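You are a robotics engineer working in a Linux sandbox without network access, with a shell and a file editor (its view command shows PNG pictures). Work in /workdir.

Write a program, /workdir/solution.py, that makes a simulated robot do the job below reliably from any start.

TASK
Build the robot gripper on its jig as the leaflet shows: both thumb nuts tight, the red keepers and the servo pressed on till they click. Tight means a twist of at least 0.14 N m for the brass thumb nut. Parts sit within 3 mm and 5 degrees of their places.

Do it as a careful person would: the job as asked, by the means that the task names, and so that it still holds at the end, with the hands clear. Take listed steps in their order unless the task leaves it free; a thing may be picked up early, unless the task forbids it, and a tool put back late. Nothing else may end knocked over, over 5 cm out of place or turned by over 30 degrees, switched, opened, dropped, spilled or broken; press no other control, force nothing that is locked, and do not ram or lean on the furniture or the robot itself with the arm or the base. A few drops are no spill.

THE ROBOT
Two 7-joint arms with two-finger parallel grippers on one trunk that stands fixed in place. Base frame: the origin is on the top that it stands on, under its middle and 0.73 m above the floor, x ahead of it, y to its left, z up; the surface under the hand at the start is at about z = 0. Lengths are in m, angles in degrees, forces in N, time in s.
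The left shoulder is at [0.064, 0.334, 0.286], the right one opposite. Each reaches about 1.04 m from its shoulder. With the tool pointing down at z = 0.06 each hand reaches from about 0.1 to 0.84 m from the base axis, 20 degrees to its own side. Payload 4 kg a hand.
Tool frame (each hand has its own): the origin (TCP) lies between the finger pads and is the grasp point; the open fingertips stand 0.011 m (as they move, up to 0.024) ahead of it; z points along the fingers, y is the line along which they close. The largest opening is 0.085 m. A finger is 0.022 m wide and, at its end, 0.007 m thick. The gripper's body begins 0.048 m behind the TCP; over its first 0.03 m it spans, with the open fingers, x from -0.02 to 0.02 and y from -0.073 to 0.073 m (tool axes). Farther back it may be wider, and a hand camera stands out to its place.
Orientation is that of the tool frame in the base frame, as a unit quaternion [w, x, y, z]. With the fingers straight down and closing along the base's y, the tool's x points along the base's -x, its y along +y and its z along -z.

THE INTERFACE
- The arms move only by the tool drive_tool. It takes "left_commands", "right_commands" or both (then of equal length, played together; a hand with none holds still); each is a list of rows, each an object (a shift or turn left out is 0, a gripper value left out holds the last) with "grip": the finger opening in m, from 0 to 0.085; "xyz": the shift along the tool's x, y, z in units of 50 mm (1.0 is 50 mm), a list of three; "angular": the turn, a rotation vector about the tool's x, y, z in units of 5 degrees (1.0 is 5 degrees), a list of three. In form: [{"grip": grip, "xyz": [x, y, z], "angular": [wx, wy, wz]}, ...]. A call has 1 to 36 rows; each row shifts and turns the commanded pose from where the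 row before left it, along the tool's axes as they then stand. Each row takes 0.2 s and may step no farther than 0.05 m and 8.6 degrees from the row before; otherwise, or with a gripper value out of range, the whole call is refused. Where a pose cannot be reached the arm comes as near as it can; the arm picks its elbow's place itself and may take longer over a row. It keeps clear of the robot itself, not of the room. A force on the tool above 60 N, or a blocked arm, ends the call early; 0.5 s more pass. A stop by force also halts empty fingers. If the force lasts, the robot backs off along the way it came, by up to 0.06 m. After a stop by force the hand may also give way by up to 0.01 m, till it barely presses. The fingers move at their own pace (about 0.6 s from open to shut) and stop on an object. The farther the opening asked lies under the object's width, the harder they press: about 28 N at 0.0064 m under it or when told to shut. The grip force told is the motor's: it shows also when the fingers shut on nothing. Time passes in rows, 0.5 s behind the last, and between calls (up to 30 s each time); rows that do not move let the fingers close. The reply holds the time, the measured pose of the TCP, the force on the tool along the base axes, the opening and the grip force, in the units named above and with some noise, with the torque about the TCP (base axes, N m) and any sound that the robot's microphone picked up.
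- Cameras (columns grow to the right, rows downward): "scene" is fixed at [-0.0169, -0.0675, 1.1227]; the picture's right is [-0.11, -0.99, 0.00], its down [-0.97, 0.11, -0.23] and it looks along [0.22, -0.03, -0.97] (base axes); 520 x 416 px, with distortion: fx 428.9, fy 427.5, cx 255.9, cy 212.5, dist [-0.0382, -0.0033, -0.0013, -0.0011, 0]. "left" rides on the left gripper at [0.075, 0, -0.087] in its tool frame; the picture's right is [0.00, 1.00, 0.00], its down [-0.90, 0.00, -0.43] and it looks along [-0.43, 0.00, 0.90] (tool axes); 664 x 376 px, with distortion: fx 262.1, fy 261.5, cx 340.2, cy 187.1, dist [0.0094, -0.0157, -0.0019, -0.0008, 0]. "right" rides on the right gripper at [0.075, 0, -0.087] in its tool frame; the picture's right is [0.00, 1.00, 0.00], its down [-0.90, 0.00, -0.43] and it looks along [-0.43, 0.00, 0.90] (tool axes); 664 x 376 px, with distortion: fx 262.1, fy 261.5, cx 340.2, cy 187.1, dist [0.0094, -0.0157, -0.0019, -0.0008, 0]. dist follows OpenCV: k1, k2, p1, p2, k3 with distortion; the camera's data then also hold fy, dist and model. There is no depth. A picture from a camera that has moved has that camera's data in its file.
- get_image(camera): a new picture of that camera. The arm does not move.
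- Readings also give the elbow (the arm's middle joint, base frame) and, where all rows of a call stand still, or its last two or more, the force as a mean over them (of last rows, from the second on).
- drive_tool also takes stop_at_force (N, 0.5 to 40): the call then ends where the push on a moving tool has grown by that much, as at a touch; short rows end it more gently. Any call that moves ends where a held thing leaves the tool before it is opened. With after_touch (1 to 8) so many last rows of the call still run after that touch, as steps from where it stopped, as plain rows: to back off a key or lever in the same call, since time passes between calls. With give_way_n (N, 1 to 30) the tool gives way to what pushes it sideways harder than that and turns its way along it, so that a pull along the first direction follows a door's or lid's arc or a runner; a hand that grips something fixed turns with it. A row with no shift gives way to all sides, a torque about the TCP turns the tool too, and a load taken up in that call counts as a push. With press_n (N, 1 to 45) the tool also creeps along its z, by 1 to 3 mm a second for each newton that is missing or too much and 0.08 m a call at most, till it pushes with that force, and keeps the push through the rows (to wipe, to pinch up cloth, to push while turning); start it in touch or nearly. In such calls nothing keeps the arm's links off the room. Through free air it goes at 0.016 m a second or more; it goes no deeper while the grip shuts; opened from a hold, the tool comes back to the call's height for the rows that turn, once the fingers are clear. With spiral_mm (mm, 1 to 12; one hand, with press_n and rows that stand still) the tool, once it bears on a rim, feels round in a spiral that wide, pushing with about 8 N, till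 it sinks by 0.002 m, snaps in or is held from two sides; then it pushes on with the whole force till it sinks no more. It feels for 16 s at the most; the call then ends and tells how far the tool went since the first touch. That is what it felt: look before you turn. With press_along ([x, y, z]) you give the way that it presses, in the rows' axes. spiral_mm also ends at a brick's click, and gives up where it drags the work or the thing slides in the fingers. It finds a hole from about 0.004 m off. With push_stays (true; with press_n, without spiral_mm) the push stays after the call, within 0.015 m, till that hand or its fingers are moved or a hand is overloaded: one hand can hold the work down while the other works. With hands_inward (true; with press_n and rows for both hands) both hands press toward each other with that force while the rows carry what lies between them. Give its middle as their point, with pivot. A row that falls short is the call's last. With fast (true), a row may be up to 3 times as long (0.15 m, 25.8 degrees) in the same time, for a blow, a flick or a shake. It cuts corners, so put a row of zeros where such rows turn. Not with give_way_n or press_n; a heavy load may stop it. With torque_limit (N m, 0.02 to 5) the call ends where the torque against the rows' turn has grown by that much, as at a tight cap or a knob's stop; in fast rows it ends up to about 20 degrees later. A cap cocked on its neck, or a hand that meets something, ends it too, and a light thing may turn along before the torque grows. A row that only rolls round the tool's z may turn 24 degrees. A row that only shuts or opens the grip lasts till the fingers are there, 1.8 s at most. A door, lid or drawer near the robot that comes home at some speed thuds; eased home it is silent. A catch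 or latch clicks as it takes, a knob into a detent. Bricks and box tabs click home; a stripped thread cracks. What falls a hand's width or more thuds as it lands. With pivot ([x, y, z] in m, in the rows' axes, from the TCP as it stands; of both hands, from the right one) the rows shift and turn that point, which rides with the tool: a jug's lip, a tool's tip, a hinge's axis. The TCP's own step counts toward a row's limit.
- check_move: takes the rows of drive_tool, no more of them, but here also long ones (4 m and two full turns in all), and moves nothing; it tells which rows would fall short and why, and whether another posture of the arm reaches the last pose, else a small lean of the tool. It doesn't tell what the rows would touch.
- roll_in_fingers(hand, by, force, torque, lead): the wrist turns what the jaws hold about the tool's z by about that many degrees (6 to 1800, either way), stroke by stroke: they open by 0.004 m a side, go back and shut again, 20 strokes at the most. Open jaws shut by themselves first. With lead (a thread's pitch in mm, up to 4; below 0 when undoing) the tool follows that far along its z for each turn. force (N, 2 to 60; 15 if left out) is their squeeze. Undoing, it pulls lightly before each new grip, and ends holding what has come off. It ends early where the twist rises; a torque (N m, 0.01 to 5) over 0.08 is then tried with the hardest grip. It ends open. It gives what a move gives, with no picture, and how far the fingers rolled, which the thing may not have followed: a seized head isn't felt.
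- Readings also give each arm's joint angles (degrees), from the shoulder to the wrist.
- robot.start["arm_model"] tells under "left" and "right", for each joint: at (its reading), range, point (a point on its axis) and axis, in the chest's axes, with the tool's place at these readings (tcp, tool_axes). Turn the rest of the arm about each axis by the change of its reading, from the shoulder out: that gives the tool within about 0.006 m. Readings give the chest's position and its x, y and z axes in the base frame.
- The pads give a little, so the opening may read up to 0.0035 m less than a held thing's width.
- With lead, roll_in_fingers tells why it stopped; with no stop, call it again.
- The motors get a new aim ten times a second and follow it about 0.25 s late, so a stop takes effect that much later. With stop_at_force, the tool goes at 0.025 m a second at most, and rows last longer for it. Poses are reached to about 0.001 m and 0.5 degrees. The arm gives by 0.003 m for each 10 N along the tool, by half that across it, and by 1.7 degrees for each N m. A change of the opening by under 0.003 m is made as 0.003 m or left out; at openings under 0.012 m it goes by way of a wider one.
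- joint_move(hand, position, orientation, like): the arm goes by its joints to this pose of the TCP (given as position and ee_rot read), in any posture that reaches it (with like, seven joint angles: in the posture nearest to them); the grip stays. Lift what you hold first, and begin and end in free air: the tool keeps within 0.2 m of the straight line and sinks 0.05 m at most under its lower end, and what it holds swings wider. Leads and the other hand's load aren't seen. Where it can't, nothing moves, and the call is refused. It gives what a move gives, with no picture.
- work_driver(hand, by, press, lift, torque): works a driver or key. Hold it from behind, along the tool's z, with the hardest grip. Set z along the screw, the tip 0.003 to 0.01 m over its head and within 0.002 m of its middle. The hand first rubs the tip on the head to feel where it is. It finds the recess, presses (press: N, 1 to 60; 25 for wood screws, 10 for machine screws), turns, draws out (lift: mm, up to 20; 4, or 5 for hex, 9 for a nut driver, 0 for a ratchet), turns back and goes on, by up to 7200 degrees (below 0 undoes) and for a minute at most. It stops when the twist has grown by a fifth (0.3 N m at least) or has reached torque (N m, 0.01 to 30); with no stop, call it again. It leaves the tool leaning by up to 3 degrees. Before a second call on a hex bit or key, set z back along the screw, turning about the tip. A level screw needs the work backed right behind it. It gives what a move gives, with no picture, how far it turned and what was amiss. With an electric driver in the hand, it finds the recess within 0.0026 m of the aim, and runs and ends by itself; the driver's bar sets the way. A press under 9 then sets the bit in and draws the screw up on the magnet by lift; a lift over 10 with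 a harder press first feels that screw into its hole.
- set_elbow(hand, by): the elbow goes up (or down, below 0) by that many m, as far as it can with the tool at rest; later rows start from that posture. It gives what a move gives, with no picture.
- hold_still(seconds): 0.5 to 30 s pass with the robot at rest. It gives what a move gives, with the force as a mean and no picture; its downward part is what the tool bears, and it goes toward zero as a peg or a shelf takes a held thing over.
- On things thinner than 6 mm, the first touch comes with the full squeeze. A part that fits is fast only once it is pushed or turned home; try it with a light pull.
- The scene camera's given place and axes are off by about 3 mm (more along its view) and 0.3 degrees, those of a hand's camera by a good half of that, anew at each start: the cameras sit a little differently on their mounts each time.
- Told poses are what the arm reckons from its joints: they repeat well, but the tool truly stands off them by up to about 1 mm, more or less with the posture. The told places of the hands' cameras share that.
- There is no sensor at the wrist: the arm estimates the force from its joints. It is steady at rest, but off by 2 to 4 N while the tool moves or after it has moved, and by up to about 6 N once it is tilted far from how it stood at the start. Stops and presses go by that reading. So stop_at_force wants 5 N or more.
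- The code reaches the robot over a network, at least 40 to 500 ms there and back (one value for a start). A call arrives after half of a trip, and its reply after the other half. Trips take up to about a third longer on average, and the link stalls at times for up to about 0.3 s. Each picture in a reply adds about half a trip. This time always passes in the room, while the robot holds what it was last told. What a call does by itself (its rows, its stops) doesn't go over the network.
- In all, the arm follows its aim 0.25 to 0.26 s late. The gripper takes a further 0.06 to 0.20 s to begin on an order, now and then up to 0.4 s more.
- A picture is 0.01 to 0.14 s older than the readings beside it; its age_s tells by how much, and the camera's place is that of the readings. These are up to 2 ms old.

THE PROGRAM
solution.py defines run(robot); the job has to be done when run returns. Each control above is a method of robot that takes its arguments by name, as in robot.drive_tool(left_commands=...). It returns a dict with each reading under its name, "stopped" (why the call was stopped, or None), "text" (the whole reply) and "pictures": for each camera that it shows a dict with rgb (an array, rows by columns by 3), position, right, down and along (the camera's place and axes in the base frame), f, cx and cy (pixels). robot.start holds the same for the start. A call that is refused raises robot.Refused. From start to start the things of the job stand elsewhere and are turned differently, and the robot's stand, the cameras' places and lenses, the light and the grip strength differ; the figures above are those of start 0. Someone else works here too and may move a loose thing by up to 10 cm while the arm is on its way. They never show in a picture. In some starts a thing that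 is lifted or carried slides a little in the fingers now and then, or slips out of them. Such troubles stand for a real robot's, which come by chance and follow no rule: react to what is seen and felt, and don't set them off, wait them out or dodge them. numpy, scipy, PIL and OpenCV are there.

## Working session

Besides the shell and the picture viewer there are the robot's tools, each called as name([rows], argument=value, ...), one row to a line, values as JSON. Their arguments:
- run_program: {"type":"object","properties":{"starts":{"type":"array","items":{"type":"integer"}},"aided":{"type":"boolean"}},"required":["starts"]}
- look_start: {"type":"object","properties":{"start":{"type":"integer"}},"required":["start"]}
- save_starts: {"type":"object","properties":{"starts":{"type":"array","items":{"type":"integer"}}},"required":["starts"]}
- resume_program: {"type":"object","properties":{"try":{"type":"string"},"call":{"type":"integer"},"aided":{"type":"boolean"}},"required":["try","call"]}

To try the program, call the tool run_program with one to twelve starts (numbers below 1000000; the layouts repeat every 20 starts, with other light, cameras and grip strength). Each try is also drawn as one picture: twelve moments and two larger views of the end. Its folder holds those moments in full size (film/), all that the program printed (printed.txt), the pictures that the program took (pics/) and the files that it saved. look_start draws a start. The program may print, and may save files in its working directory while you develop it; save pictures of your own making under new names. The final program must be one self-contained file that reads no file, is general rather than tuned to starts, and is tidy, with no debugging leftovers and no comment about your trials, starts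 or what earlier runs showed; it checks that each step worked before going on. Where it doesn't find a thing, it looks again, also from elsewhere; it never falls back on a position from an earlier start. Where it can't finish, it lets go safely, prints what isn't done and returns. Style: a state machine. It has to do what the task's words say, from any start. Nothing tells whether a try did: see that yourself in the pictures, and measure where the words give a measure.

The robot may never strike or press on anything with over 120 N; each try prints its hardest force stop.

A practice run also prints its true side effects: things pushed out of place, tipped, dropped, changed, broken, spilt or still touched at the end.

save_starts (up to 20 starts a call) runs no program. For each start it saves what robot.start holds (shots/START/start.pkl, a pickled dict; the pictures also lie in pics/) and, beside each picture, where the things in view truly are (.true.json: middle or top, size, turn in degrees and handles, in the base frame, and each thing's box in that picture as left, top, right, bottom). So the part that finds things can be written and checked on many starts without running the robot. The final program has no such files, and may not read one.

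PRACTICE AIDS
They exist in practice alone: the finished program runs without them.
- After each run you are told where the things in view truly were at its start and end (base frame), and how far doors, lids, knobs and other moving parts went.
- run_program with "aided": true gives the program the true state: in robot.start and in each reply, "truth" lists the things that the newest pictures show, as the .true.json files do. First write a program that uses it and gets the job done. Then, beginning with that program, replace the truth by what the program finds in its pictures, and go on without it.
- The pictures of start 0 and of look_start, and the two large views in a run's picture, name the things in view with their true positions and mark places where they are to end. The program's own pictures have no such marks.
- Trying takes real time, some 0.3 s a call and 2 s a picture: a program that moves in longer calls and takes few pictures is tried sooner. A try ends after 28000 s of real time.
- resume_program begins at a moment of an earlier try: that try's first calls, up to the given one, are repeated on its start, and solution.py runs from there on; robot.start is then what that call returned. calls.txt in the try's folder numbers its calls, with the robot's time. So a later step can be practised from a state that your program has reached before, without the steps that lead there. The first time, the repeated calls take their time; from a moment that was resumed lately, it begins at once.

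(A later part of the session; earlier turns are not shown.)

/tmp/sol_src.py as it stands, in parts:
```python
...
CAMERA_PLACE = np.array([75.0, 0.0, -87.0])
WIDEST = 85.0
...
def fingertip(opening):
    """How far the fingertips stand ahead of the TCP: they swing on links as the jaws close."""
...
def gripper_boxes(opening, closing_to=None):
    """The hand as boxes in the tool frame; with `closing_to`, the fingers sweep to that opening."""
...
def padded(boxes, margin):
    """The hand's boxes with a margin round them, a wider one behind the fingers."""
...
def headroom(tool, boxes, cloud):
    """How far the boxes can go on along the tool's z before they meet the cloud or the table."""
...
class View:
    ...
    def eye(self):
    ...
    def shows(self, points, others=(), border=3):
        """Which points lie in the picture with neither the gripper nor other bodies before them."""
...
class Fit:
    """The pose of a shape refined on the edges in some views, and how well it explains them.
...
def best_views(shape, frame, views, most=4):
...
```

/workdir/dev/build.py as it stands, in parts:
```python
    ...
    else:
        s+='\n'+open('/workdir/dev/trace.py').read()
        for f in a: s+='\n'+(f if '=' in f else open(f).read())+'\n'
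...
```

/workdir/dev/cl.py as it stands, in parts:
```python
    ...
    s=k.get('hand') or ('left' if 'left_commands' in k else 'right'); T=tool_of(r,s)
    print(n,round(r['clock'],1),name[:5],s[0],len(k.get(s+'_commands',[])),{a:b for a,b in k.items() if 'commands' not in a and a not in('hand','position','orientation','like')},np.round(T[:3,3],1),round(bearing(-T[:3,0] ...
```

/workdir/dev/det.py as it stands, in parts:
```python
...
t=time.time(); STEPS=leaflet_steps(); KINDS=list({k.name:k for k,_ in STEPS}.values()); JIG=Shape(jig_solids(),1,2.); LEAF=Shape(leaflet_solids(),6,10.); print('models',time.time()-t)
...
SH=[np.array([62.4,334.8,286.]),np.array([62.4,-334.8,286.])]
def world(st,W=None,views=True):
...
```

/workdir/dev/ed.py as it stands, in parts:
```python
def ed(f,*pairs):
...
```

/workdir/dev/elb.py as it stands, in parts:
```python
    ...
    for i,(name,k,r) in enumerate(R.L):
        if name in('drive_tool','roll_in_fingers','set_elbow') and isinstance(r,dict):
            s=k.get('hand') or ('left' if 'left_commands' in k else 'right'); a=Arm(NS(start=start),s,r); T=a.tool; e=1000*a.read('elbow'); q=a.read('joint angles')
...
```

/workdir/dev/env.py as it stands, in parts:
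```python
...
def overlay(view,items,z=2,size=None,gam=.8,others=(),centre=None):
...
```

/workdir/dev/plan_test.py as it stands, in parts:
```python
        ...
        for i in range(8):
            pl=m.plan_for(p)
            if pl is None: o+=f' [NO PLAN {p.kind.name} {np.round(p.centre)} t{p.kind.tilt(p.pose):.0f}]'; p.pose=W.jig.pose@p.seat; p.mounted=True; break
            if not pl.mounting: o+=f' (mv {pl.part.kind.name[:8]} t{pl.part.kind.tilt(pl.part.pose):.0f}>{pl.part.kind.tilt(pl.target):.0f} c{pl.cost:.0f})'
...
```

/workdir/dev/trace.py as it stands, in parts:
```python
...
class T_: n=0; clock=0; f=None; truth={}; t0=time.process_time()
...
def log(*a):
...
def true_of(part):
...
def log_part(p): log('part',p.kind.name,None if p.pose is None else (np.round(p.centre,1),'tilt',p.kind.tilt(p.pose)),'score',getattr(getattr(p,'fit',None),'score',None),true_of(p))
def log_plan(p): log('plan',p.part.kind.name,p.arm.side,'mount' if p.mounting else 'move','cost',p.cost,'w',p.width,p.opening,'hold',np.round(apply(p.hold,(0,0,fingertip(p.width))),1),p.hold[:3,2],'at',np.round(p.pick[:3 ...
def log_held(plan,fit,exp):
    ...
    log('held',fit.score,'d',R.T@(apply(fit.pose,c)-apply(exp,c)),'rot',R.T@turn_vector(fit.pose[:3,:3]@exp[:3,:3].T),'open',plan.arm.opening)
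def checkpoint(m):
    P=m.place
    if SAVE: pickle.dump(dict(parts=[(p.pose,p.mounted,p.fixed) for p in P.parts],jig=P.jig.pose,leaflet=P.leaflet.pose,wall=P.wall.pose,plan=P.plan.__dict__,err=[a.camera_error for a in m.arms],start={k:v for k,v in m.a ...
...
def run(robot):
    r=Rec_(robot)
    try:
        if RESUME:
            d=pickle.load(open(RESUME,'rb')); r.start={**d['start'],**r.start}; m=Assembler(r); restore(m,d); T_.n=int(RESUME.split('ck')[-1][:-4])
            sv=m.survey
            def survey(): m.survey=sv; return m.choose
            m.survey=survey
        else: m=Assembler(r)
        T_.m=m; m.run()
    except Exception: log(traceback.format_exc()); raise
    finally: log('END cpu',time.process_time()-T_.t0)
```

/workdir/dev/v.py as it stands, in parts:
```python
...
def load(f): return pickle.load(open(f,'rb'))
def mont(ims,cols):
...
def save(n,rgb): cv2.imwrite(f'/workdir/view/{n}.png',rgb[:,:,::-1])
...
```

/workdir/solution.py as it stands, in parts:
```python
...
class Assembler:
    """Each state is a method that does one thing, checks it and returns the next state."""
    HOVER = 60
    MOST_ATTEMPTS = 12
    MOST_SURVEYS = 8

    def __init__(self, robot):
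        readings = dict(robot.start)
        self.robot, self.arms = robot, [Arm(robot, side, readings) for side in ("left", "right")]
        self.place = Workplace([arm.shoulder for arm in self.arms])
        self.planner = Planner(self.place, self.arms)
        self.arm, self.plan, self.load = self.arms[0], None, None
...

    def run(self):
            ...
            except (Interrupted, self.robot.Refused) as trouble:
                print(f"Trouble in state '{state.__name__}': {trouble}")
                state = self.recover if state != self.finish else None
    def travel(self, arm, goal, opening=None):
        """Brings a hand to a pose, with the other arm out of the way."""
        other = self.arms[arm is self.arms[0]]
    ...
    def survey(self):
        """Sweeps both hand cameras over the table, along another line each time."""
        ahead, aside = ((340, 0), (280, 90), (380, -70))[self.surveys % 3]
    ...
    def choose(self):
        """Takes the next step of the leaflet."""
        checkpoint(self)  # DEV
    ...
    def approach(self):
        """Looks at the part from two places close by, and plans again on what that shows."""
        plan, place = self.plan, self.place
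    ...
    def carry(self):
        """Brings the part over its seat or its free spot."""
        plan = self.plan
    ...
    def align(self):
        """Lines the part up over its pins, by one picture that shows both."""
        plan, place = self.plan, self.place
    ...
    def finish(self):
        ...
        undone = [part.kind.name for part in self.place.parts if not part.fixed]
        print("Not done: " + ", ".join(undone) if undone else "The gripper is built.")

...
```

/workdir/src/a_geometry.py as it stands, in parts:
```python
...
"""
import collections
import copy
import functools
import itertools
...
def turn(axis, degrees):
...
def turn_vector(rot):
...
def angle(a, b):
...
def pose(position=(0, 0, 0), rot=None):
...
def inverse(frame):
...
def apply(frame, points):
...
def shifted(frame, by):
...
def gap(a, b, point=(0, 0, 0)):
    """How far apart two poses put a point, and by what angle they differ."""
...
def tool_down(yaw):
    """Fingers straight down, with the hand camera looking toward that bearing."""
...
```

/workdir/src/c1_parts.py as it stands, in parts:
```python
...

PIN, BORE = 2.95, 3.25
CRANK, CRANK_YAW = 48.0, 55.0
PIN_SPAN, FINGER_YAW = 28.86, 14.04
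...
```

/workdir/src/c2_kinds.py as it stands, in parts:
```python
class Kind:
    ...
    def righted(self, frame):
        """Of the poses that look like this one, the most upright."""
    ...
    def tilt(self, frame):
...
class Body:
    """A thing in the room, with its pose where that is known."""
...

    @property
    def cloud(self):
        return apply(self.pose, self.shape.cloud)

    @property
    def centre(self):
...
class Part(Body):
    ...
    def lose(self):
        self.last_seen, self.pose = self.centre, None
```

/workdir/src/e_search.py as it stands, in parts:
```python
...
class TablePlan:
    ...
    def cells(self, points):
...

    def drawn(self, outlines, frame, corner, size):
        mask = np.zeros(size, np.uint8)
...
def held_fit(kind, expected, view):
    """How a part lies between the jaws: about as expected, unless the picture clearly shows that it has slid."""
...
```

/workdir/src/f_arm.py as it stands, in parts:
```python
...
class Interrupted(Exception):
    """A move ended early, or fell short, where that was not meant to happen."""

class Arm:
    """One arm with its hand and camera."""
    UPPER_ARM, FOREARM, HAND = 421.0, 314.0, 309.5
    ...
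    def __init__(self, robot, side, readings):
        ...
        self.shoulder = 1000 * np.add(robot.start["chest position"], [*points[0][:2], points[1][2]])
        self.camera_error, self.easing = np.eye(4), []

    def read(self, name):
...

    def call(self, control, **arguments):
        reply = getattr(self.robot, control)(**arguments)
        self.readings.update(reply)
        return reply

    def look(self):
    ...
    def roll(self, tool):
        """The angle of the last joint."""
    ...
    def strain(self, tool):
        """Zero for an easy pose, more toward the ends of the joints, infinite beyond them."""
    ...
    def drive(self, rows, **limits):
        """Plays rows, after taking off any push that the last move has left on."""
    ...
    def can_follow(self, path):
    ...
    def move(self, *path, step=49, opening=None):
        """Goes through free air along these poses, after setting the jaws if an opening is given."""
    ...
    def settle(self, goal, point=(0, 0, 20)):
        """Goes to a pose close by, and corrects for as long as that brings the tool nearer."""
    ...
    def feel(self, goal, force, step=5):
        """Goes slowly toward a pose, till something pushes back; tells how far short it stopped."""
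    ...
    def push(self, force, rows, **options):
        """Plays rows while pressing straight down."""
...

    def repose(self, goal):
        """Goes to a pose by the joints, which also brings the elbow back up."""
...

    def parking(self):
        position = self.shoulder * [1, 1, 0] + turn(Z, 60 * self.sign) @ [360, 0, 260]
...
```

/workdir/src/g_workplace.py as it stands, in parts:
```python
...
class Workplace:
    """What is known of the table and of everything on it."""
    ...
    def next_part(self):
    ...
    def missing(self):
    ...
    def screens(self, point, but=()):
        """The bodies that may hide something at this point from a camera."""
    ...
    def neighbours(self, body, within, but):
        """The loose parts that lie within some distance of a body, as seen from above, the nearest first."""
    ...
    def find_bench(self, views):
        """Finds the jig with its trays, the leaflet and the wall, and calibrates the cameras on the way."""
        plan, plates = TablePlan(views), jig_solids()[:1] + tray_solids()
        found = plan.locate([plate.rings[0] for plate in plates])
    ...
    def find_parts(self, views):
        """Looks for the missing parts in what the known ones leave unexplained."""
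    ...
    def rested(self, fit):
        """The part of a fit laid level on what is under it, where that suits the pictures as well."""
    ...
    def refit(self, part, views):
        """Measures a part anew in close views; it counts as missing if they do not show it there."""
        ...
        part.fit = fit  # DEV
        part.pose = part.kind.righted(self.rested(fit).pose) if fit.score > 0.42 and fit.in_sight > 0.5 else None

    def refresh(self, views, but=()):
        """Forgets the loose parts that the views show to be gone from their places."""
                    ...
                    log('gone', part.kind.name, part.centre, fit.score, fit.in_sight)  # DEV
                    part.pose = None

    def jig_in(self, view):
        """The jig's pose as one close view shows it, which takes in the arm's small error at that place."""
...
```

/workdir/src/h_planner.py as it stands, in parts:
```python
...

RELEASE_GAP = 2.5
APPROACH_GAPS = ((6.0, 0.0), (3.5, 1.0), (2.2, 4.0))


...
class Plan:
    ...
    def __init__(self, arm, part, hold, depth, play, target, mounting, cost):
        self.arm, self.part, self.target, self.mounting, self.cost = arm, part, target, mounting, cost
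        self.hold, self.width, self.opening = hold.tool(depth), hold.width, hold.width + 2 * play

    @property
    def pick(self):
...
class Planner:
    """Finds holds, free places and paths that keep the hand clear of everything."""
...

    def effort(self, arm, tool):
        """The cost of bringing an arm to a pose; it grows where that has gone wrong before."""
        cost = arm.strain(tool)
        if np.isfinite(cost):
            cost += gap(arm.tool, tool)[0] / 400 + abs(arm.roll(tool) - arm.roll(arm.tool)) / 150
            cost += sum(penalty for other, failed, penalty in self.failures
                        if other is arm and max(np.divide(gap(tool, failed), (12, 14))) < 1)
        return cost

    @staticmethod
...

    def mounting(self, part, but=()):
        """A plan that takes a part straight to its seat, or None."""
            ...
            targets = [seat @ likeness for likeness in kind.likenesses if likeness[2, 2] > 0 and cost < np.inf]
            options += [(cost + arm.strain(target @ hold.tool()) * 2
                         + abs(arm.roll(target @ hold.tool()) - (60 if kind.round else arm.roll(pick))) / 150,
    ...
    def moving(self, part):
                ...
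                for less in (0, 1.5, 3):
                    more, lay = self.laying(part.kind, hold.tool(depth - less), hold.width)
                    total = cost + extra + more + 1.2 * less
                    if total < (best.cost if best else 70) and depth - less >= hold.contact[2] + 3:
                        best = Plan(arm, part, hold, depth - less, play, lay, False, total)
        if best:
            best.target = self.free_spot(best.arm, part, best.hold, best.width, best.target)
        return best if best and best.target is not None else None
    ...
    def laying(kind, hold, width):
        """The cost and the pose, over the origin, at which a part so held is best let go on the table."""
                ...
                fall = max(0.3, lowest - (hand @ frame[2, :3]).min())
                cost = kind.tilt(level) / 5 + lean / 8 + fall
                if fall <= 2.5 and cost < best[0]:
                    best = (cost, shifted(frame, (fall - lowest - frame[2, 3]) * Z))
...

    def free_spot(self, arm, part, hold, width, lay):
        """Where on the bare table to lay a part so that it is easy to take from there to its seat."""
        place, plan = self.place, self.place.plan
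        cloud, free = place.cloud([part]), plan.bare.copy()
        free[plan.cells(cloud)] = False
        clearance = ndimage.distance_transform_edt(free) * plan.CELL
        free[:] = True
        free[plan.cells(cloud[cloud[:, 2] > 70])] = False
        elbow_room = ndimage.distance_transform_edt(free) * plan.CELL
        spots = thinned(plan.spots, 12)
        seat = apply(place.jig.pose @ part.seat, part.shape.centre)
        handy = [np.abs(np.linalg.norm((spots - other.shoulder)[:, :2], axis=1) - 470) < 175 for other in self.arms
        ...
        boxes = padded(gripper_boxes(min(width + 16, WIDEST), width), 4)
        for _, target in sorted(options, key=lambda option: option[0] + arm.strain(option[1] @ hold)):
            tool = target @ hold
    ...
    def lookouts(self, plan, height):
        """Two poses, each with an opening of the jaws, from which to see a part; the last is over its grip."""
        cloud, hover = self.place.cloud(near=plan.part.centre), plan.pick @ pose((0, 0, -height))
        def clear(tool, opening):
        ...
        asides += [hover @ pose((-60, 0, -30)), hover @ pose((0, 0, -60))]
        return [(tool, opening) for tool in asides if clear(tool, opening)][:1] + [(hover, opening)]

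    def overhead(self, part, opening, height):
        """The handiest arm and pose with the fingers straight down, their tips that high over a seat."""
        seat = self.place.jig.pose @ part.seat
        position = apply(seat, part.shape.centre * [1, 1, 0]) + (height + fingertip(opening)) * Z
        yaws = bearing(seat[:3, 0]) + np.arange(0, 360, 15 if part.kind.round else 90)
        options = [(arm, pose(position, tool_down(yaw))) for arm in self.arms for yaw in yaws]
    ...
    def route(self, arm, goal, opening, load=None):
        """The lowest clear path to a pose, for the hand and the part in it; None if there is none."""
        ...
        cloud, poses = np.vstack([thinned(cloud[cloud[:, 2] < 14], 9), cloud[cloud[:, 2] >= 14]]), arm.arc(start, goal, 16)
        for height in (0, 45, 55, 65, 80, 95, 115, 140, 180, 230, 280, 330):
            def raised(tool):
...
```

```bash
cd /workdir/dev; cat > /tmp/e2.py <<'E'
from ed import ed
ed('a_geometry.py','import collections\nimport copy','import collections\nimport contextlib\nimport copy')
s=open('/workdir/src/f_arm.py').read()
i,j=s.index('    def repose('),s.index('    def parking(')
open('/workdir/src/f_arm.py','w').write(s[:i]+s[j:])
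ed('f_arm.py',
'''class Arm:
''','''class NoWay(Interrupted):
    """A move was not begun, since the arm cannot get there or not without touching something."""


class Arm:
''',
'self.camera_error, self.easing = np.eye(4), []','self.camera_error, self.easing, self.clicked = np.eye(4), [], False',
'''        self.readings.update(reply)
''','''        self.readings.update(reply)
        self.clicked |= any(sound in str(reply.get("heard")) for sound in ("snap", "click"))
''',
'''    def call(self, control''','''    @property
    def grips(self):
        return self.opening > 2 and self.read("gripper_force") > 3

    def call(self, control''')
ed('g_workplace.py',
'''        part.pose = part.kind.righted(self.rested(fit).pose) if fit.score > 0.42 and fit.in_sight > 0.5 else None
''','''        if fit.score > 0.42 and fit.in_sight > 0.5:
            part.pose = part.kind.righted(self.rested(fit).pose)
        else:
            part.lose()

    def refit_seated(self, part, seat, view):
        """Measures how high and how level a part stands on its pins; tells whether the view shows it there."""
        part.pose = shifted(seat, (0 if part.driven else part.kind.standing) * Z)
        fit = Fit(part.shape, part.pose, [view], self.screens(part.centre, [part]), (0.3, 0.3, 5, 3, 3, 0.5),
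                  reaches=(12, 8, 5, 3, 2, 1.5))
        log('inspect', part.kind.name, fit.score, apply(fit.pose, part.shape.centre) - apply(seat, part.shape.centre), turn_vector(fit.pose[:3, :3] @ seat[:3, :3].T), true_of(part))  # DEV
        part.pose = fit.pose
        return fit.score > 0.42 and part.rise_over(seat) < part.kind.standing + SEATED
''',
'''                    part.pose = None
''','''                    part.lose()
''')
ed('c2_kinds.py',
'''        self.last_seen, self.pose = self.centre, None
''','''        self.last_seen, self.pose = self.centre, None

    def rise_over(self, seat):
        """How high the part stands over a seat; infinite unless it is in line with it."""
        if self.pose is None:
            return np.inf
        offset = self.centre - apply(seat, self.shape.centre)
        twists = [gap(self.pose @ likeness, seat)[1] for likeness in self.kind.likenesses]
        twist = self.kind.tilt(self.pose) if self.kind.round else min(twists)
        return offset[2] if np.hypot(*offset[:2]) < 3 and twist < 5 else np.inf
''')
ed('c1_parts.py','PIN, BORE = 2.95, 3.25\n','SEATED = 2.4\nPIN, BORE = 2.95, 3.25\n')
ed('h_planner.py',
'''        self.hold, self.width, self.opening = hold.tool(depth), hold.width, hold.width + 2 * play
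''','''        self.hold, self.width, self.opening = hold.tool(depth), hold.width, hold.width + 2 * play
        self.misses = 0
''',
'''    def effort(self, arm, tool):
        """The cost of bringing an arm to a pose; it grows where that has gone wrong before."""
        cost = arm.strain(tool)
        if np.isfinite(cost):
            cost += gap(arm.tool, tool)[0] / 400 + abs(arm.roll(tool) - arm.roll(arm.tool)) / 150
            cost += sum(penalty for other, failed, penalty in self.failures
                        if other is arm and max(np.divide(gap(tool, failed), (12, 14))) < 1)
        return cost
''','''    def burden(self, arm, tool):
        """The cost of an arm's pose; it grows where things have gone wrong before."""
        cost = arm.strain(tool)
        if np.isfinite(cost):
            cost += 4 * sum(other is arm and np.linalg.norm((tool - failed)[:3, 3]) < 12 and gap(tool, failed)[1] < 14
                            for other, failed in self.failures)
        return cost

    def effort(self, arm, tool):
        """The cost of bringing an arm to a pose."""
        cost = self.burden(arm, tool)
        if np.isfinite(cost):
            cost += gap(arm.tool, tool)[0] / 400 + abs(arm.roll(tool) - arm.roll(arm.tool)) / 150
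        return cost

    def plan_for(self, part):
        """A plan to mount a part, or else to move it, or what is in its way, to a free spot."""
        place = self.place
        seated = Body(part.shape, place.jig.pose @ part.seat)
        plan = next(filter(None, map(self.moving, place.neighbours(seated, 24, part))), None)
        if plan is None and not place.neighbours(seated, 3, part):
            plan = self.mounting(part)
        if plan is None:
            crowd = place.neighbours(seated, CROWDED, part) + place.neighbours(part, CROWDED, part)
            culprits = (other for other in crowd if self.mounting(part, [other]))
            plan = next(filter(None, map(self.moving, itertools.chain(culprits, [part], crowd))), None)
        return plan
''',
'RELEASE_GAP = 2.5\n','RELEASE_GAP = 2.5\nCROWDED = 70\n',
'''    def mounting(self''','''    def can_mount(self, plan):
        """Whether the hand finds room at the seat with the part as it now lies between the jaws."""
        tool, boxes = plan.target @ plan.hold, gripper_boxes(plan.width + 2 * RELEASE_GAP, plan.width)
        room = headroom(tool, padded(boxes, -0.5), self.place.cloud([plan.part], tool[:3, 3]))
        log('  room', room, plan.arm.strain(tool))  # DEV
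        return room > -1 and angle(tool[:3, 2], -Z) < 35

    def mounting(self''',
'options += [(cost + arm.strain(target @ hold.tool()) * 2','options += [(cost + self.burden(arm, target @ hold.tool()) * 2',
'''                cost = kind.tilt(level) / 5 + lean / 8 + fall
                if fall <= 2.5 and cost < best[0]:''','''                cost = kind.tilt(level) / 5 + lean / 8 + (fall if fall <= 2.5 else 70 + 4 * fall)
                if cost < best[0]:''',
'''        free[plan.cells(cloud)] = False
        clearance = ndimage.distance_transform_edt(free) * plan.CELL
        free[:] = True
        free[plan.cells(cloud[cloud[:, 2] > 70])] = False
        elbow_room = ndimage.distance_transform_edt(free) * plan.CELL
''','''        free[plan.cells(cloud)] = False
        clearance, elbow_room = ndimage.distance_transform_edt(free) * plan.CELL, plan.distances(cloud[cloud[:, 2] > 70])
        wanted = place.next_part()
        if wanted is not part and wanted.pose is not None:
            needed = np.vstack([wanted.cloud, apply(place.jig.pose @ wanted.seat, wanted.shape.cloud)])
            clearance = np.minimum(clearance, plan.distances(needed) + 10 - CROWDED)
''',
'key=lambda option: option[0] + arm.strain(option[1] @ hold)):','key=lambda option: option[0] + self.burden(arm, option[1] @ hold)):',
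'''        """Two poses, each with an opening of the jaws, from which to see a part; the last is over its grip."""''',
'''        """Two stops (arm, pose and opening of the jaws) from which to see a part; the last is over its grip."""''',
'''        return [(tool, opening) for tool in asides if clear(tool, opening)][:1] + [(hover, opening)]

    def overhead(self, part, opening, height):
        """The handiest arm and pose with the fingers straight down, their tips that high over a seat."""
        seat = self.place.jig.pose @ part.seat
        position = apply(seat, part.shape.centre * [1, 1, 0]) + (height + fingertip(opening)) * Z
''','''        tools = [tool for tool in asides if clear(tool, opening)][:1] + [hover]
        return [(plan.arm, tool, opening) for tool in tools]

    def vantages(self, point):
        """Three stops of one arm, well apart, that look down on a point and what lies round it."""
        cloud, boxes, options, stops = self.place.cloud(), padded(gripper_boxes(WIDEST), 12), [], []
        for yaw, back, aside in itertools.product(range(0, 360, 30), range(-70, 171, 80), range(-120, 121, 60)):
            tool = pose((*point[:2], 170), tool_down(yaw)) @ pose((back, aside, 0))
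            options += [(self.effort(arm, tool) + np.hypot(back - 10, aside) / 60, arm, tool) for arm in self.arms]
        for cost, arm, tool in sorted(options, key=lambda option: option[0]):
            if (cost < np.inf and len(stops) < 3 and headroom(tool, boxes, cloud) > 20
                    and all(arm is other and gap(tool, taken)[0] > 70 for other, taken, _ in stops)):
                stops.append((arm, tool, WIDEST))
        return stops

    def overhead(self, part):
        """The handiest arm and pose with the fingers straight down over a mounted part."""
        seat = self.place.jig.pose @ part.seat
        position = apply(seat, part.shape.centre * [1, 1, 0]) + (part.shape.high[2] + 46) * Z
''',
'''        for height in (0, 45, 55, 65, 80, 95, 115, 140, 180, 230, 280, 330):''',
'''        low = (0, 45, 55, 65, 80) if load or gap(start, goal)[0] < 100 else ()
        for height in low + (95, 115, 140, 180, 230, 280, 330):''')
ed('e_search.py','''    def drawn(self''','''    def distances(self, points):
        """How far each cell lies from the nearest of these points, as seen from above."""
        free = np.ones(self.SIZE, bool)
        free[self.cells(points)] = False
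        return ndimage.distance_transform_edt(free) * self.CELL

    def drawn(self''')
E
PYTHONPATH=. python3 /tmp/e2.py
cat > ../src/i_machine.py <<'E'


# ---------------------------------------------------------------- the job, as a state machine

class Assembler:
    """Each state is a method that does one thing, checks it and returns the next state.

    survey -> choose -> approach -> grasp -> carry -> align -> insert -> inspect -> press or tighten -> choose
    A part that lies badly or in the way goes from carry to lay_down, one that is held badly to put_aside.
    A lost part leads to search, a move that goes wrong to recover, and the end is always finish.
    """
    HOVER = 60
    TWIST = 0.22
    MOST_ATTEMPTS, MOST_SURVEYS, MOST_TROUBLES = 30, 9, 30

    def __init__(self, robot):
        readings = dict(robot.start)
        self.arms = [Arm(robot, side, readings) for side in ("left", "right")]
        self.mishaps = (Interrupted, robot.Refused)
        self.place = Workplace([arm.shoulder for arm in self.arms])
        self.planner = Planner(self.place, self.arms)
        self.arm, self.plan, self.load, self.goal = self.arms[0], None, None, np.eye(4)
        self.surveys, self.troubles, self.attempts = 0, 0, collections.Counter()

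    def run(self):
        state = self.survey
        while state:
            log('STATE', state.__name__)  # DEV
            try:
                state = state()
            except self.mishaps as trouble:
                print(f"Trouble in state '{state.__name__}': {trouble}")
                log('TROUBLE', trouble)  # DEV
                self.troubles += 1
                state = self.recover if self.troubles < self.MOST_TROUBLES else self.finish

    # ------------------------------------------------------------ what several states do

    def travel(self, arm, goal, opening=None):
        """Brings a hand to a pose, with the other arm out of the way."""
        other = self.arms[arm is self.arms[0]]
        if gap(other.tool, other.parking())[0] > 30:
            self.go(other, other.parking())
        self.go(arm, goal, opening)

    def go(self, arm, goal, opening=None):
        self.arm, load = arm, self.load if self.load and arm is self.plan.arm else None
        if load:
            load.pose = arm.tool @ inverse(self.plan.hold)
        for elbow in (0, 0.3):
            if elbow:
                arm.call("set_elbow", hand=arm.side, by=elbow)
            path = self.planner.route(arm, goal, arm.opening if opening is None else opening, load)
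            if path is None:
                raise NoWay("something is in the way")
            if arm.can_follow(path):
                return arm.move(*path, step=25 if load else 49, opening=opening)
            log('CANNOT FOLLOW')  # DEV
        raise NoWay("the arm does not reach there")

    def views_from(self, stops):
        """Pictures from those of the stops that the arms can get to."""
        views = []
        for arm, tool, opening in stops:
            with contextlib.suppress(NoWay):
                self.travel(arm, tool, opening)
                views.append(arm.look())
        if not views:
            raise NoWay("there is no place to look from")
        return views

    def sees_load(self, view):
        """Finds in a picture how the part lies between the jaws; tells whether it is seen there."""
        plan = self.plan
        expected = view.tool @ inverse(plan.hold)
        fit = held_fit(plan.part.kind, expected, view)
        log_held(plan, fit, expected)  # DEV
        if not plan.arm.grips:
            raise Interrupted(f"the {plan.part.kind.name} has left the hand")
        if fit.score > 0.25:
            plan.part.pose, plan.hold = fit.pose, inverse(fit.pose) @ view.tool
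        return fit.score > 0.25

    def let_go(self, play):
        plan = self.plan
        plan.part.pose, self.load = plan.part.kind.righted(plan.arm.tool @ inverse(plan.hold)), None
        plan.arm.grip(min(plan.width + 2 * play, WIDEST))
        plan.arm.move(plan.arm.tool @ pose((0, 0, -12)), plan.arm.tool @ pose((0, 0, -45)))

    # ------------------------------------------------------------ states: finding the next part

    def survey(self):
        """Sweeps both hand cameras over the table, along another line each time."""
        ahead, aside = ((340, 0), (280, 90), (380, -70))[self.surveys % 3]
        self.surveys += 1
        stops = []
        for arm in self.arms:
            for yaw, y in ((90, -80), (90, 170), (90, 420), (-90, 670), (-90, 420), (-90, 170)):
                camera = pose((ahead, arm.sign * (y + aside), 320), tool_down(arm.sign * yaw))
                stops.append((arm, camera @ pose(-CAMERA_PLACE), WIDEST))
        views = self.views_from(stops)
        if self.place.jig.pose is None and not self.place.find_bench(views):
            return self.choose
        self.place.refresh(views)
        self.place.find_parts(views)
        return self.survey if self.place.missing() and self.surveys == 1 else self.choose

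    def choose(self):
        """Takes the next step of the leaflet."""
        checkpoint(self)  # DEV
        part = self.place.next_part()
        self.attempts[part] += 1
        if part is None or self.attempts[part] > self.MOST_ATTEMPTS:
            return self.finish
        if any(lost.last_seen is not None for lost in self.place.missing()):
            return self.search
        if part.pose is None:
            return self.survey if self.surveys < self.MOST_SURVEYS else self.finish
        if part.mounted:
            return self.inspect
        self.plan = self.planner.plan_for(part)
        if self.plan is None:
            log('NO PLAN', part.kind.name)  # DEV
            part.lose()
            return self.search
        return self.approach

    def search(self):
        """Looks round the place where a lost part was last seen, and then over the whole table."""
        part = next(lost for lost in self.place.missing() if lost.last_seen is not None)
        point, part.last_seen = part.last_seen, None
        views = self.views_from(self.planner.vantages(point))
        self.place.refresh(views)
        self.place.find_parts(views)
        log_part(part)  # DEV
        return self.survey if part.pose is None and self.surveys < self.MOST_SURVEYS else self.choose

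    def approach(self):
        """Looks at the part from two places close by, and plans again on what that shows."""
        place, part, self.goal = self.place, self.plan.part, self.plan.pick
        log_plan(self.plan)  # DEV
        views = self.views_from(self.planner.lookouts(self.plan, self.HOVER))
        place.refit(part, views)
        measured = part.pose is not None
        place.refresh(views, [part])
        place.find_parts(views)
        log_part(part)  # DEV
        wanted = place.next_part()
        self.plan = self.planner.plan_for(wanted) if measured and wanted.pose is not None else None
        if self.plan is None or self.plan.part is not part:
            return self.choose
        distance, twist = gap(self.arm.tool, self.plan.pick @ pose((0, 0, -self.HOVER)))
        return self.grasp if (distance < 45 and twist < 35) or self.attempts[wanted] % 3 == 0 else self.choose

    # ------------------------------------------------------------ states: handling it

    def grasp(self):
        """Lowers the open jaws round the part, shuts them and sees that they have it."""
        plan = self.plan
        arm, self.goal = plan.arm, plan.pick
        log_plan(plan)  # DEV
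        hover = self.goal @ pose((0, 0, -self.HOVER))
        if max(gap(arm.tool, hover)) > 10:
            self.travel(arm, hover)
        arm.move(hover, opening=plan.opening)
        if arm.feel(self.goal, 8) < 2:
            arm.grip(0)
            log('closed', arm.opening, plan.width, gap(arm.tool, self.goal), arm.read('gripper_force'))  # DEV
            plan.hold = inverse(plan.part.pose) @ arm.tool
            if arm.grips and -6 < arm.opening - plan.width < 3 and self.sees_load(arm.look()):
                self.load = plan.part
                return self.carry
        log('GRASP FAILED', gap(arm.tool, self.goal))  # DEV
        self.planner.failures.append((arm, self.goal))
        arm.move(hover, step=23, opening=max(plan.opening, min(arm.opening + 6 * arm.grips, WIDEST)))
        return self.choose

    def carry(self):
        """Brings the part over its seat or its free spot."""
        plan = self.plan
        self.goal = plan.target @ plan.hold
        plan.arm.move(shifted(plan.arm.tool, 14 * Z), step=8)
        self.travel(plan.arm, shifted(self.goal, (plan.part.kind.entry + 10 if plan.mounting else 25) * Z))
        return self.align if plan.mounting else self.lay_down

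    def put_aside(self):
        """Picks a free spot for a part that has to be taken anew."""
        plan = self.plan
        plan.mounting, plan.target = False, self.planner.free_spot(plan)
        if plan.target is None:
            raise NoWay("there is no free spot on the table")
        return self.carry

    def lay_down(self):
        """Sets the part on the table, lets it go and sees how it has come to rest."""
        plan, place = self.plan, self.place
        arm, part, view = plan.arm, plan.part, plan.arm.look()
        place.refresh([view], [part])
        target = self.planner.free_spot(plan) if self.sees_load(view) else None
        self.goal = (plan.target if target is None else target) @ plan.hold
        if max(gap(arm.tool, shifted(self.goal, 25 * Z))) > 3:
            self.travel(arm, shifted(self.goal, 25 * Z))
        arm.feel(self.goal, 6, 4)
        self.let_go(8)
        place.refit(part, self.views_from(self.planner.lookouts(plan, self.HOVER)[-1:]))
        log_part(part)  # DEV
        return self.choose

    # ------------------------------------------------------------ states: mounting it

    def align(self):
        """Lines the part up over its pins, by one picture that shows both."""
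        plan, place = self.plan, self.place
        arm, entry = plan.arm, plan.part.kind.entry
        for _ in range(4):
            view = arm.look()
            if not (self.sees_load(view) and self.planner.can_mount(plan)):
                break
            self.goal = place.jig_in(view) @ inverse(place.jig.pose) @ plan.target @ plan.hold
            self.goal = aim_error(self)  # DEV
            hover = shifted(self.goal, (entry + 10) * Z)
            if max(gap(arm.tool, hover)) < 4:
                arm.settle(shifted(self.goal, (entry + 2.5) * Z))
                return self.insert
            arm.move(hover, step=20)
        return self.put_aside

    def insert(self):
        """Lowers the part over its pins, feeling round for them if it does not go down at once."""
        plan = self.plan
        arm, kind = plan.arm, plan.part.kind
        for hand in self.arms:
            hand.clicked = False
        rise = arm.feel(shifted(self.goal, -3 * Z), 8, 4) - 3
        log('short', kind.name, rise, arm.tool[:3, 3] - self.goal[:3, 3], gap(arm.tool, self.goal)[1], arm.read('force'))  # DEV
        if rise > kind.standing + SEATED:
            arm.push(8, [{}] * 3, spiral_mm=3)
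            log('SPIRAL', arm.tool[:3, 3] - self.goal[:3, 3], gap(arm.tool, self.goal)[1], arm.read('force'))  # DEV
            rise = arm.tool[2, 3] - self.goal[2, 3]
        plan.misses += rise > kind.standing + SEATED
        if rise < kind.standing + SEATED or (plan.misses > 1 and rise < kind.entry - 4):
            plan.part.mounted = True
            self.let_go(RELEASE_GAP)
            return self.inspect
        log('MISS')  # DEV
        arm.move(shifted(arm.tool, (kind.entry + 10 - rise) * Z), step=8)
        return self.align if plan.misses < 3 else self.put_aside

    def inspect(self):
        """Sees in a picture, or else in two, whether the part sits on its pins and how high."""
        place, part = self.place, self.place.next_part()
        arm, tool = self.planner.overhead(part)
        self.goal, views = tool, self.views_from([(arm, tool, WIDEST)])
        seat = place.jig_in(views[0]) @ part.seat
        if not place.refit_seated(part, seat, views[0]):
            place.refit(part, self.views_from([(arm, tool @ pose((0, y, -15)), WIDEST) for y in (-50, 50, 0)]))
            log('SECOND LOOK', part.rise_over(seat)); log_part(part)  # DEV
        rise = part.rise_over(seat)
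        part.mounted, part.driven = rise < part.kind.standing + SEATED, part.driven and rise < SEATED
        if not part.mounted:
            return self.choose
        part.pose, self.goal = place.jig.pose @ part.seat, pose(apply(seat, part.shape.centre * [1, 1, 0]), tool[:3, :3])
        part.fixed = part.driven or part.kind.fixing == "set"
        return self.choose if part.fixed else self.tighten if part.kind.round else self.press

    def press(self):
        """Pushes the part home with the shut fingertips, till it clicks or is felt to have sunk."""
        arm, part = self.arm, self.place.next_part()
        home = shifted(self.goal, (part.shape.high[2] + fingertip(0)) * Z)

        def touch():
            arm.move(shifted(home, 9 * Z), step=20, opening=0)
            return arm.feel(shifted(home, -6 * Z), 6, 4)

        height = touch()
        for force in (32, 44):
            if not part.fixed:
                arm.push(force, [{}] * 10)
                log('pressed', height - 6, arm.tool[:3, 3] - home[:3, 3])  # DEV
                part.fixed = any(hand.clicked for hand in self.arms) or height - touch() > 1
        arm.move(shifted(home, 30 * Z), step=20)
        return self.choose

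    def tighten(self):
        """Runs the nut down its stud, with the fingertips just over the servo's pocket, till it is twice found tight."""
        arm, part = self.arm, self.place.next_part()
        grip, stops = shifted(self.goal, (8.7 + fingertip(20)) * Z), 0
        arm.move(shifted(grip, 22 * Z), step=20, opening=30)
        arm.settle(shifted(grip, 16 * Z))
        for _ in range(8):
            if stops == 2 or arm.opening < 15 or arm.feel(pose(grip[:3, 3], arm.tool[:3, :3]), 8) > 3:
                break
            reply = arm.call("roll_in_fingers", hand=arm.side, by=720, torque=self.TWIST, lead=0.2)
            stops = stops + 1 if "torque" in str(reply["stopped"]) else 0
            log('rolled', arm.tool[:3, 3] - grip[:3, 3], angle(arm.tool[:3, 2], -Z), arm.opening, arm.read('force'), arm.read('moment'), nut_truth(arm, part))  # DEV
        part.driven = stops == 2
        arm.move(shifted(arm.tool, 30 * Z), step=20, opening=30 if arm.grips else None)
        return self.choose

    # ------------------------------------------------------------ states: trouble and the end

    def recover(self):
        """Finds out whether the hand still has its part, and lifts it clear."""
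        arm = self.arm
        arm.drive([{}, {}])
        if self.load and not self.plan.arm.grips:
            self.load.pose = self.plan.arm.tool @ inverse(self.plan.hold)
            self.load.lose()
            self.load = None
        else:
            self.planner.failures.append((arm, self.goal))
        if arm.grips and not self.load:
            arm.grip(min(arm.opening + 8, WIDEST))
        if arm.tool[2, 3] < 105:
            arm.feel(pose((*arm.tool[:2, 3], 110), arm.tool[:3, :3]), 20)
        return self.put_aside if self.load else self.choose

    def finish(self):
        """Sets down what is still held, takes both hands clear and tells what is not done."""
        if self.load:
            with contextlib.suppress(*self.mishaps):
                arm = self.plan.arm
                arm.feel(pose((*arm.tool[:2, 3], 20), arm.tool[:3, :3]), 6)
                self.let_go(RELEASE_GAP)
        for arm in self.arms:
            with contextlib.suppress(*self.mishaps):
                self.go(arm, arm.parking())
        undone = [part.kind.name for part in self.place.parts if not part.fixed]
        print("Not done: " + ", ".join(undone) if undone else "The gripper is built.")


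def run(robot):
    Assembler(robot).run()
E
cat > /tmp/e3.py <<'E'
from ed import ed
ed('h_planner.py',
'''                    more, lay = self.laying(part.kind, hold.tool(depth - less), hold.width)
                    total = cost + extra + more + 1.2 * less
''','''                    total = cost + extra + self.laying(part.kind, hold.tool(depth - less), hold.width)[0] + 1.2 * less
''',
'depth - less, play, lay, False, total)','depth - less, play, None, False, total)',
'self.free_spot(best.arm, part, best.hold, best.width, best.target)','self.free_spot(best)',
'''    def free_spot(self, arm, part, hold, width, lay):
        """Where on the bare table to lay a part so that it is easy to take from there to its seat."""
        place, plan = self.place, self.place.plan
''','''    def free_spot(self, plan):
        """Where on the bare table to lay a part so that it is easy to take from there to its seat."""
        place, table = self.place, self.place.table
        arm, part, hold, width = plan.arm, plan.part, plan.hold, plan.width
        lay = self.laying(part.kind, hold, width)[1]
''')
import re
p='/workdir/src/h_planner.py'; s=open(p).read(); s=re.sub(r'\bplan\.(bare|cells|CELL|distances|spots)',r'table.\1',s); open(p,'w').write(s)
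p='/workdir/src/g_workplace.py'; s=open(p).read(); s=re.sub(r'\bplan\b','table',s).replace('TablePlan','TableMap'); open(p,'w').write(s)
for p in ('/workdir/src/e_search.py','trace.py','rv.py','det.py','det2.py','det3.py','plan_test.py'):
    s=open(p).read(); s=s.replace('TablePlan','TableMap').replace('P.plan','P.table').replace('W.plan','W.table').replace('m.plan_for','m.planner.plan_for'); open(p,'w').write(s)
ed('./trace.py','def checkpoint(m):','''AIM=0; LADDER=False
def aim_error(m):
    if not AIM or m.plan.misses: return m.goal
    if not hasattr(m.plan,'err'): m.plan.err=turn(Z,np.random.uniform(0,360))@X*np.random.uniform(.6,1)*AIM; log('AIMERR',m.plan.err)
    return shifted(m.goal,m.plan.err)
def nut_truth(arm,part):
    if not T_.truth: return ''
    arm.look(); return [(t['centre'][2],t['yaw']) for t in T_.truth if 'nut' in t['name'] and np.linalg.norm(1000*np.array(t['centre'])-part.centre)<20]
def ladder(m):
    part=m.place.parts[-3]; arm,tool=m.planner.overhead(part); v=m.views_from([(arm,tool,WIDEST)])[0]; seat=m.place.jig_in(v)@part.seat
    g=pose(seat[:3,3]+(8.7+fingertip(20))*Z,tool[:3,:3]); arm.move(shifted(g,15*Z),opening=30)
    for tq in (0.22,0.3,0.4,0.5,0.7,1.0,1.5):
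        arm.feel(pose(g[:3,3],arm.tool[:3,:3]),8); r=arm.call("roll_in_fingers",hand=arm.side,by=200,torque=tq,lead=0.2); log('LADDER',tq,nut_truth(arm,part),arm.tool[:3,3]-g[:3,3])
        if 'torque' not in str(r['stopped']): break
    arm.move(shifted(arm.tool,60*Z))
def checkpoint(m):''',
'T_.m=m; m.run()\n','''T_.m=m; m.run()
        if LADDER and m.place.next_part() is None and np.random.rand()<LADDER: ladder(m)
''')
E
PYTHONPATH=. python3 /tmp/e3.py; python3 -m pyflakes --version; python3 build.py "LADDER=0.4"; sh both.sh plan_test.py
```

```text
0: (mv yellow g t0>0 c2) (mv thumb nu t0>0 c1) r3 (mv thumb nu t0>0 c1) r4 l3 r2 (mv orange l t74>90 c28) (mv orange l t90>18 c13) r1 r5 r6 l2 r1 (mv red keep t0>0 c2) r1 r3 l1 l2 (mv servo t7>0 c4) r2 14s
1: (mv blue-dot t3>0 c2) (mv palm pla t17>0 c5) l4 (mv thumb nu t0>0 c1) l1 (mv wrist st t0>0 c1) l2 l6 l4 l4 r12 l3 r11 (mv red keep t83>27 c13) r2 r1 r1 r2 r2 13s
2: r3 l7 (mv thumb nu t0>0 c2) l3 r7 (mv orange l t90>18 c14) l2 l4 r5 l4 r2 r3 l2 r1 l2 l1 14s
3: (mv cover pl t0>0 c2) (mv thumb nu t25>0 c1) (mv blue-dot t0>0 c1) r3 (mv wrist st t0>0 c2) l1 (mv yellow-d t4>3 c4) l1 l4 r2 l4 r4 l3 r3 r7 r2 r1 r2 l4 8s
4: (mv servo t6>0 c2) r5 l11 (mv thumb nu t0>0 c1) (mv yellow-d t0>0 c6) l0 r2 r1 l3 r4 l1 (mv red keep t40>3 c10) r1 (mv red keep t0>0 c8) l1 r3 l1 r2 r2 15s
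5: (mv servo t7>0 c2) (mv blue-dot t0>0 c1) r4 r1 l3 (mv orange l t0>0 c3) r1 (mv orange l t80>27 c16) l1 l4 r4 (mv cover pl t7>0 c4) l2 r7 r2 r2 l1 (mv thumb nu t2>0 c5) l2 r1 21s
6: (mv wrist st t5>0 c3) (mv yellow g t19>0 c3) r4 (mv thumb nu t0>0 c1) r4 l1 l3 r6 r4 l4 r1 (mv red keep t0>0 c1) l0 (mv red keep t0>0 c1) l0 l9 r1 l2 l2 11s
7: (mv wrist st t3>0 c2) (mv thumb nu t0>0 c1) r5 l2 l2 (mv orange l t10>0 c7) l1 (mv orange l t90>18 c14) l1 l4 r4 r1 r2 r2 l4 l0 r2 r2 21s
8: (mv wrist st t0>0 c2) r3 l2 (mv thumb nu t0>0 c1) l3 l1 (mv orange l t16>0 c7) l1 l4 r4 r2 r3 r2 l3 r0 l3 l5 16s
9: (mv yellow g t0>0 c2) (mv thumb nu t19>0 c1) l12 l1 l2 (mv orange l t7>3 c8) l1 l1 r4 r3 r9 l1 l1 l5 r1 l2 (mv servo t90>0 c9) r1 12s
10: (mv wrist st t6>0 c3) (mv servo t7>0 c2) (mv cover pl t5>3 c2) (mv palm pla t0>0 c3) r1 l10 (mv yellow-d t87>90 c26) (mv yellow-d t90>90 c24) (mv yellow-d t90>90 c24) (mv yellow-d t90>90 c24) (mv yellow-d t90>90 c24) (mv yellow-d t90>90 c24) (mv yellow-d t90>90 c24) (mv yellow-d t90>90 c24) (mv orange l t10>0 c8) l2 (mv orange l t72>27 c18) l1 r5 r10 r1 l2 l2 r1 l5 r3 r2 42s
11: (mv yellow g t0>0 c3) (mv servo t7>0 c1) l2 l2 l2 l2 l3 l4 l5 r7 l3 r3 l2 r1 r3 r2 4s
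12: (mv yellow g t0>0 c2) (mv blue-dot t0>0 c1) r4 l0 (mv thumb nu t0>0 c1) l8 r2 l5 l4 l4 l2 l4 r3 l4 r1 l2 r3 6s
13: (mv cover pl t0>0 c1) l6 (mv wrist st t33>9 c11) l2 l2 (mv orange l t0>0 c8) l1 l3 l4 (mv cover pl t0>0 c1) (mv cover pl t0>0 c0) (mv cover pl t0>0 c0) (mv cover pl t0>0 c0) (mv cover pl t0>0 c0) (mv cover pl t0>0 c0) (mv cover pl t0>0 c0) (mv cover pl t0>0 c0) r6 l2 (mv red keep t0>0 c1) l0 l2 l1 l3 l2 37s
14: (mv thumb nu t8>0 c1) l3 l7 (mv servo t6>0 c1) l3 r7 r2 l4 l4 r1 r3 r2 l3 l0 r3 l1 6s
15: (mv yellow-d t0>0 c2) l5 l2 r0 (mv orange l t10>0 c7) l1 (mv orange l t0>0 c1) l1 l4 r4 l6 r1 r4 l7 r1 r2 (mv servo t7>0 c5) l1 12s
16: (mv cover pl t0>0 c1) l3 l1 l2 (mv orange l t9>0 c2) l1 l10 l3 r5 l4 (mv red keep t0>0 c2) r1 r2 r1 r1 l3 (mv servo t98>0 c9) l1 9s
17: (mv cover pl t0>0 c2) l2 l3 l3 (mv orange l t0>0 c10) l1 (mv orange l t74>90 c29) (mv orange l t90>18 c14) l1 l4 r10 l2 r2 (mv red keep t0>0 c2) r1 l2 r1 l2 l10 24s
18: r3 l3 l4 (mv orange l t14>0 c6) l1 l2 l4 r5 (mv wrist st t33>6 c9) r1 r2 r2 l2 r1 r5 l2 18s
19: (mv cover pl t6>3 c3) (mv yellow g t0>0 c1) l6 l2 l2 (mv orange l t47>3 c10) l1 r6 l4 r4 l4 l1 (mv red keep t21>0 c2) r1 r2 l4 r4 l3 12s
python3.13: No module named pyflakes
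```

```bash
cd /workdir/dev; sed -i 's/p.mounted=True/p.mounted=p.fixed=True/g' plan_test.py; grep -n "def world" -A8 det.py; python3 plan_test.py 10 & python3 plan_test.py 13; wait
```

```text
23:def world(st,W=None,views=True):
24-    W=W or Workplace(SH); d=pickle.load(open(f'/workdir/view/world{st}.pkl','rb'))
25-    for p,q in zip(W.parts,d['poses']): p.pose=q; p.mounted=False
26-    W.jig.pose=W.trays.pose=d['jig']; W.leaflet.pose=d['leaflet']; W.wall.pose=d['wall']; W.table=TableMap.__new__(TableMap); W.table.__dict__=d['plan']
27-    if not views: return W
28-    vs,h,tr=views_of(st)
29-    for k in h: h[k].camera_error=d['err'][k]
30-    return W,vs,tr
31-K={k.name:k for k in KINDS}
models 0.9191153049468994
13: (mv cover pl t0>0 c1) l6 (mv wrist st t33>9 c11) l2 l2 (mv orange l t0>0 c8) l1 l3 l4 (mv cover pl t0>0 c1) (mv yellow g t0>0 c2) l4 r6 l2 [NO PLAN red keeper [ 318. -275.   16.] t0] l2 l1 l3 l2 21s
models 1.1179471015930176
10: (mv wrist st t6>0 c3) (mv servo t7>0 c2) (mv cover pl t5>3 c2) (mv palm pla t0>0 c3) r1 l10 (mv yellow-d t87>90 c26) (mv yellow-d t90>90 c24) (mv yellow-d t90>90 c24) (mv yellow-d t90>90 c24) (mv yellow-d t90>90 c24) (mv yellow-d t90>90 c24) (mv yellow-d t90>90 c24) (mv yellow-d t90>90 c24) (mv orange l t10>0 c8) l2 (mv orange l t72>27 c18) l1 r5 r10 r1 l2 l2 r1 l5 r3 r2 48s
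```

```bash
cd /workdir/dev; sed -i 's/p.pose=q; p.mounted=False/p.pose=q; p.mounted=p.fixed=False/' det.py; cat > /tmp/t1.py <<'E'
from det import *
W=Workplace(SH); ims=[]
for st,i in((13,8),(13,9),(10,2)):
    W,vs,tr=world(st,W); p=W.parts[i]; print(st,p.kind.name,p.centre,p.pose[2,:3],apply(inverse(W.jig.pose),p.centre))
    for v in best_views(p.shape,p.pose,vs,2): ims.append(overlay(v,[(p.shape,p.pose)],3,(450,350)))
save('a',mont(ims,2))
E
PYTHONPATH=. python3 /tmp/t1.py
```

```text
Traceback (most recent call last):
  File "/tmp/t1.py", line 1, in <module>
    from det import *
  File "/workdir/dev/det.py", line 1, in <module>
    from env import *
  File "/workdir/dev/env.py", line 6, in <module>
    exec(compile(_s,'/tmp/sol_src.py','exec'))
    ~~~~^^^^^^^^^^^^^^^^^^^^^^^^^^^^^^^^^^^^^^
  File "/tmp/sol_src.py", line 11, in <module>
    import cv2
ModuleNotFoundError: No module named 'cv2'
```

View /workdir/view/a.png

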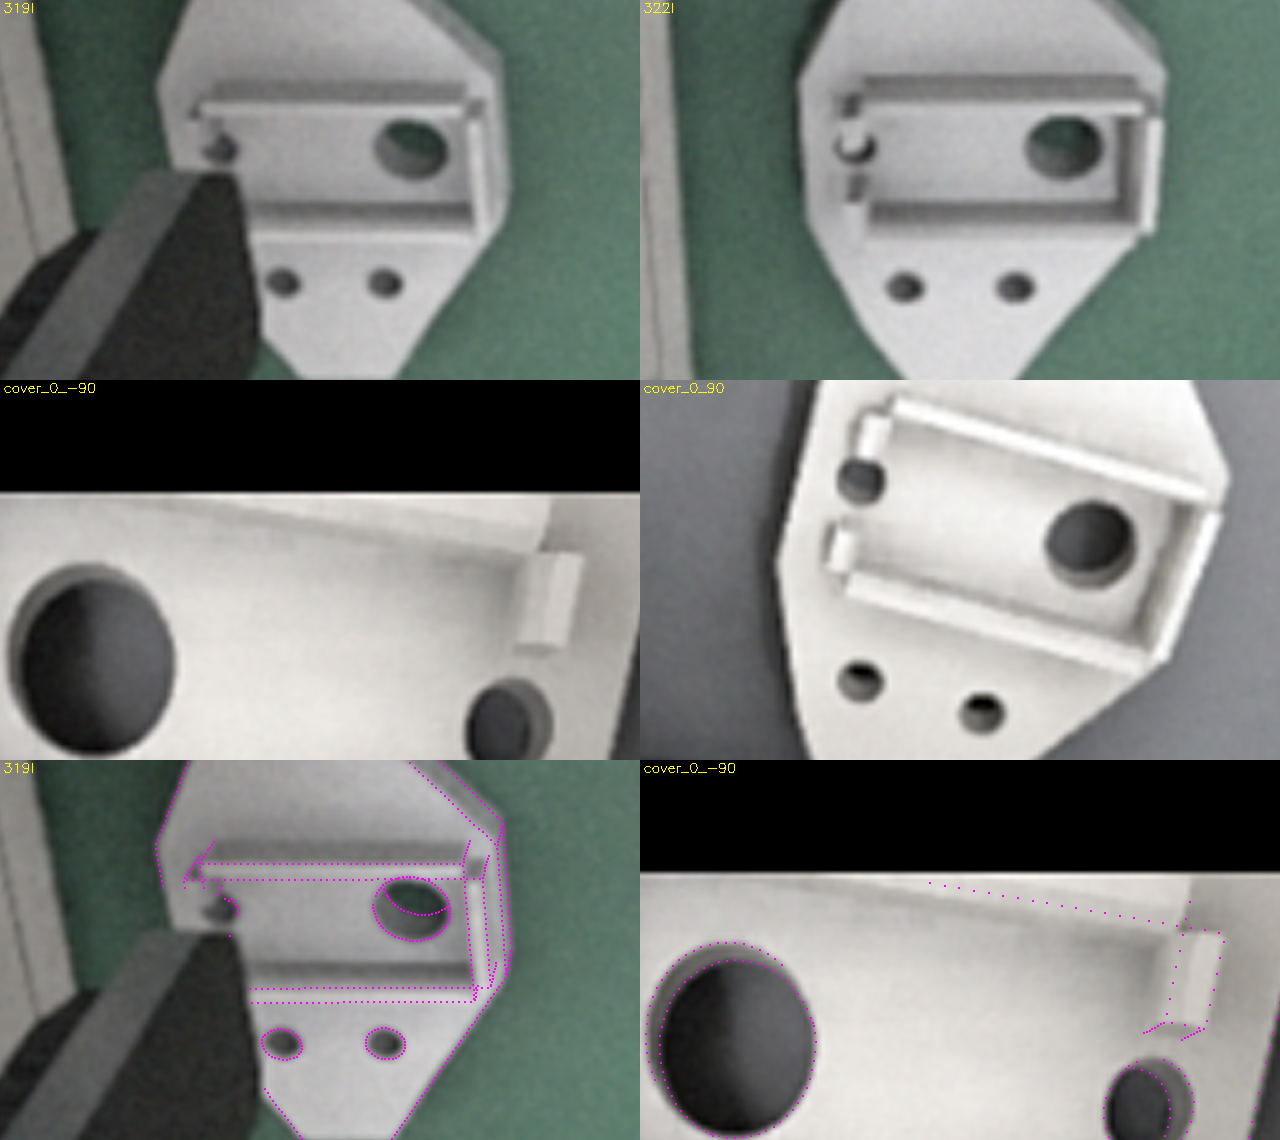

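```bash
cd /workdir/dev; python3 - < /tmp/t1.py
```

```text
models 1.031449317932129
13 red keeper [ 267.81 -274.38   15.84] [0.01 0.18 0.98] [424.47 -50.78   7.84]
13 red keeper [ 318.45 -274.57   16.5 ] [-0.  0. -1.] [424.53  -0.14   8.5 ]
10 yellow-dot finger [260.57 327.15  14.21] [0.17 0.98 0.05] [-176.68  -10.05    6.22]
```

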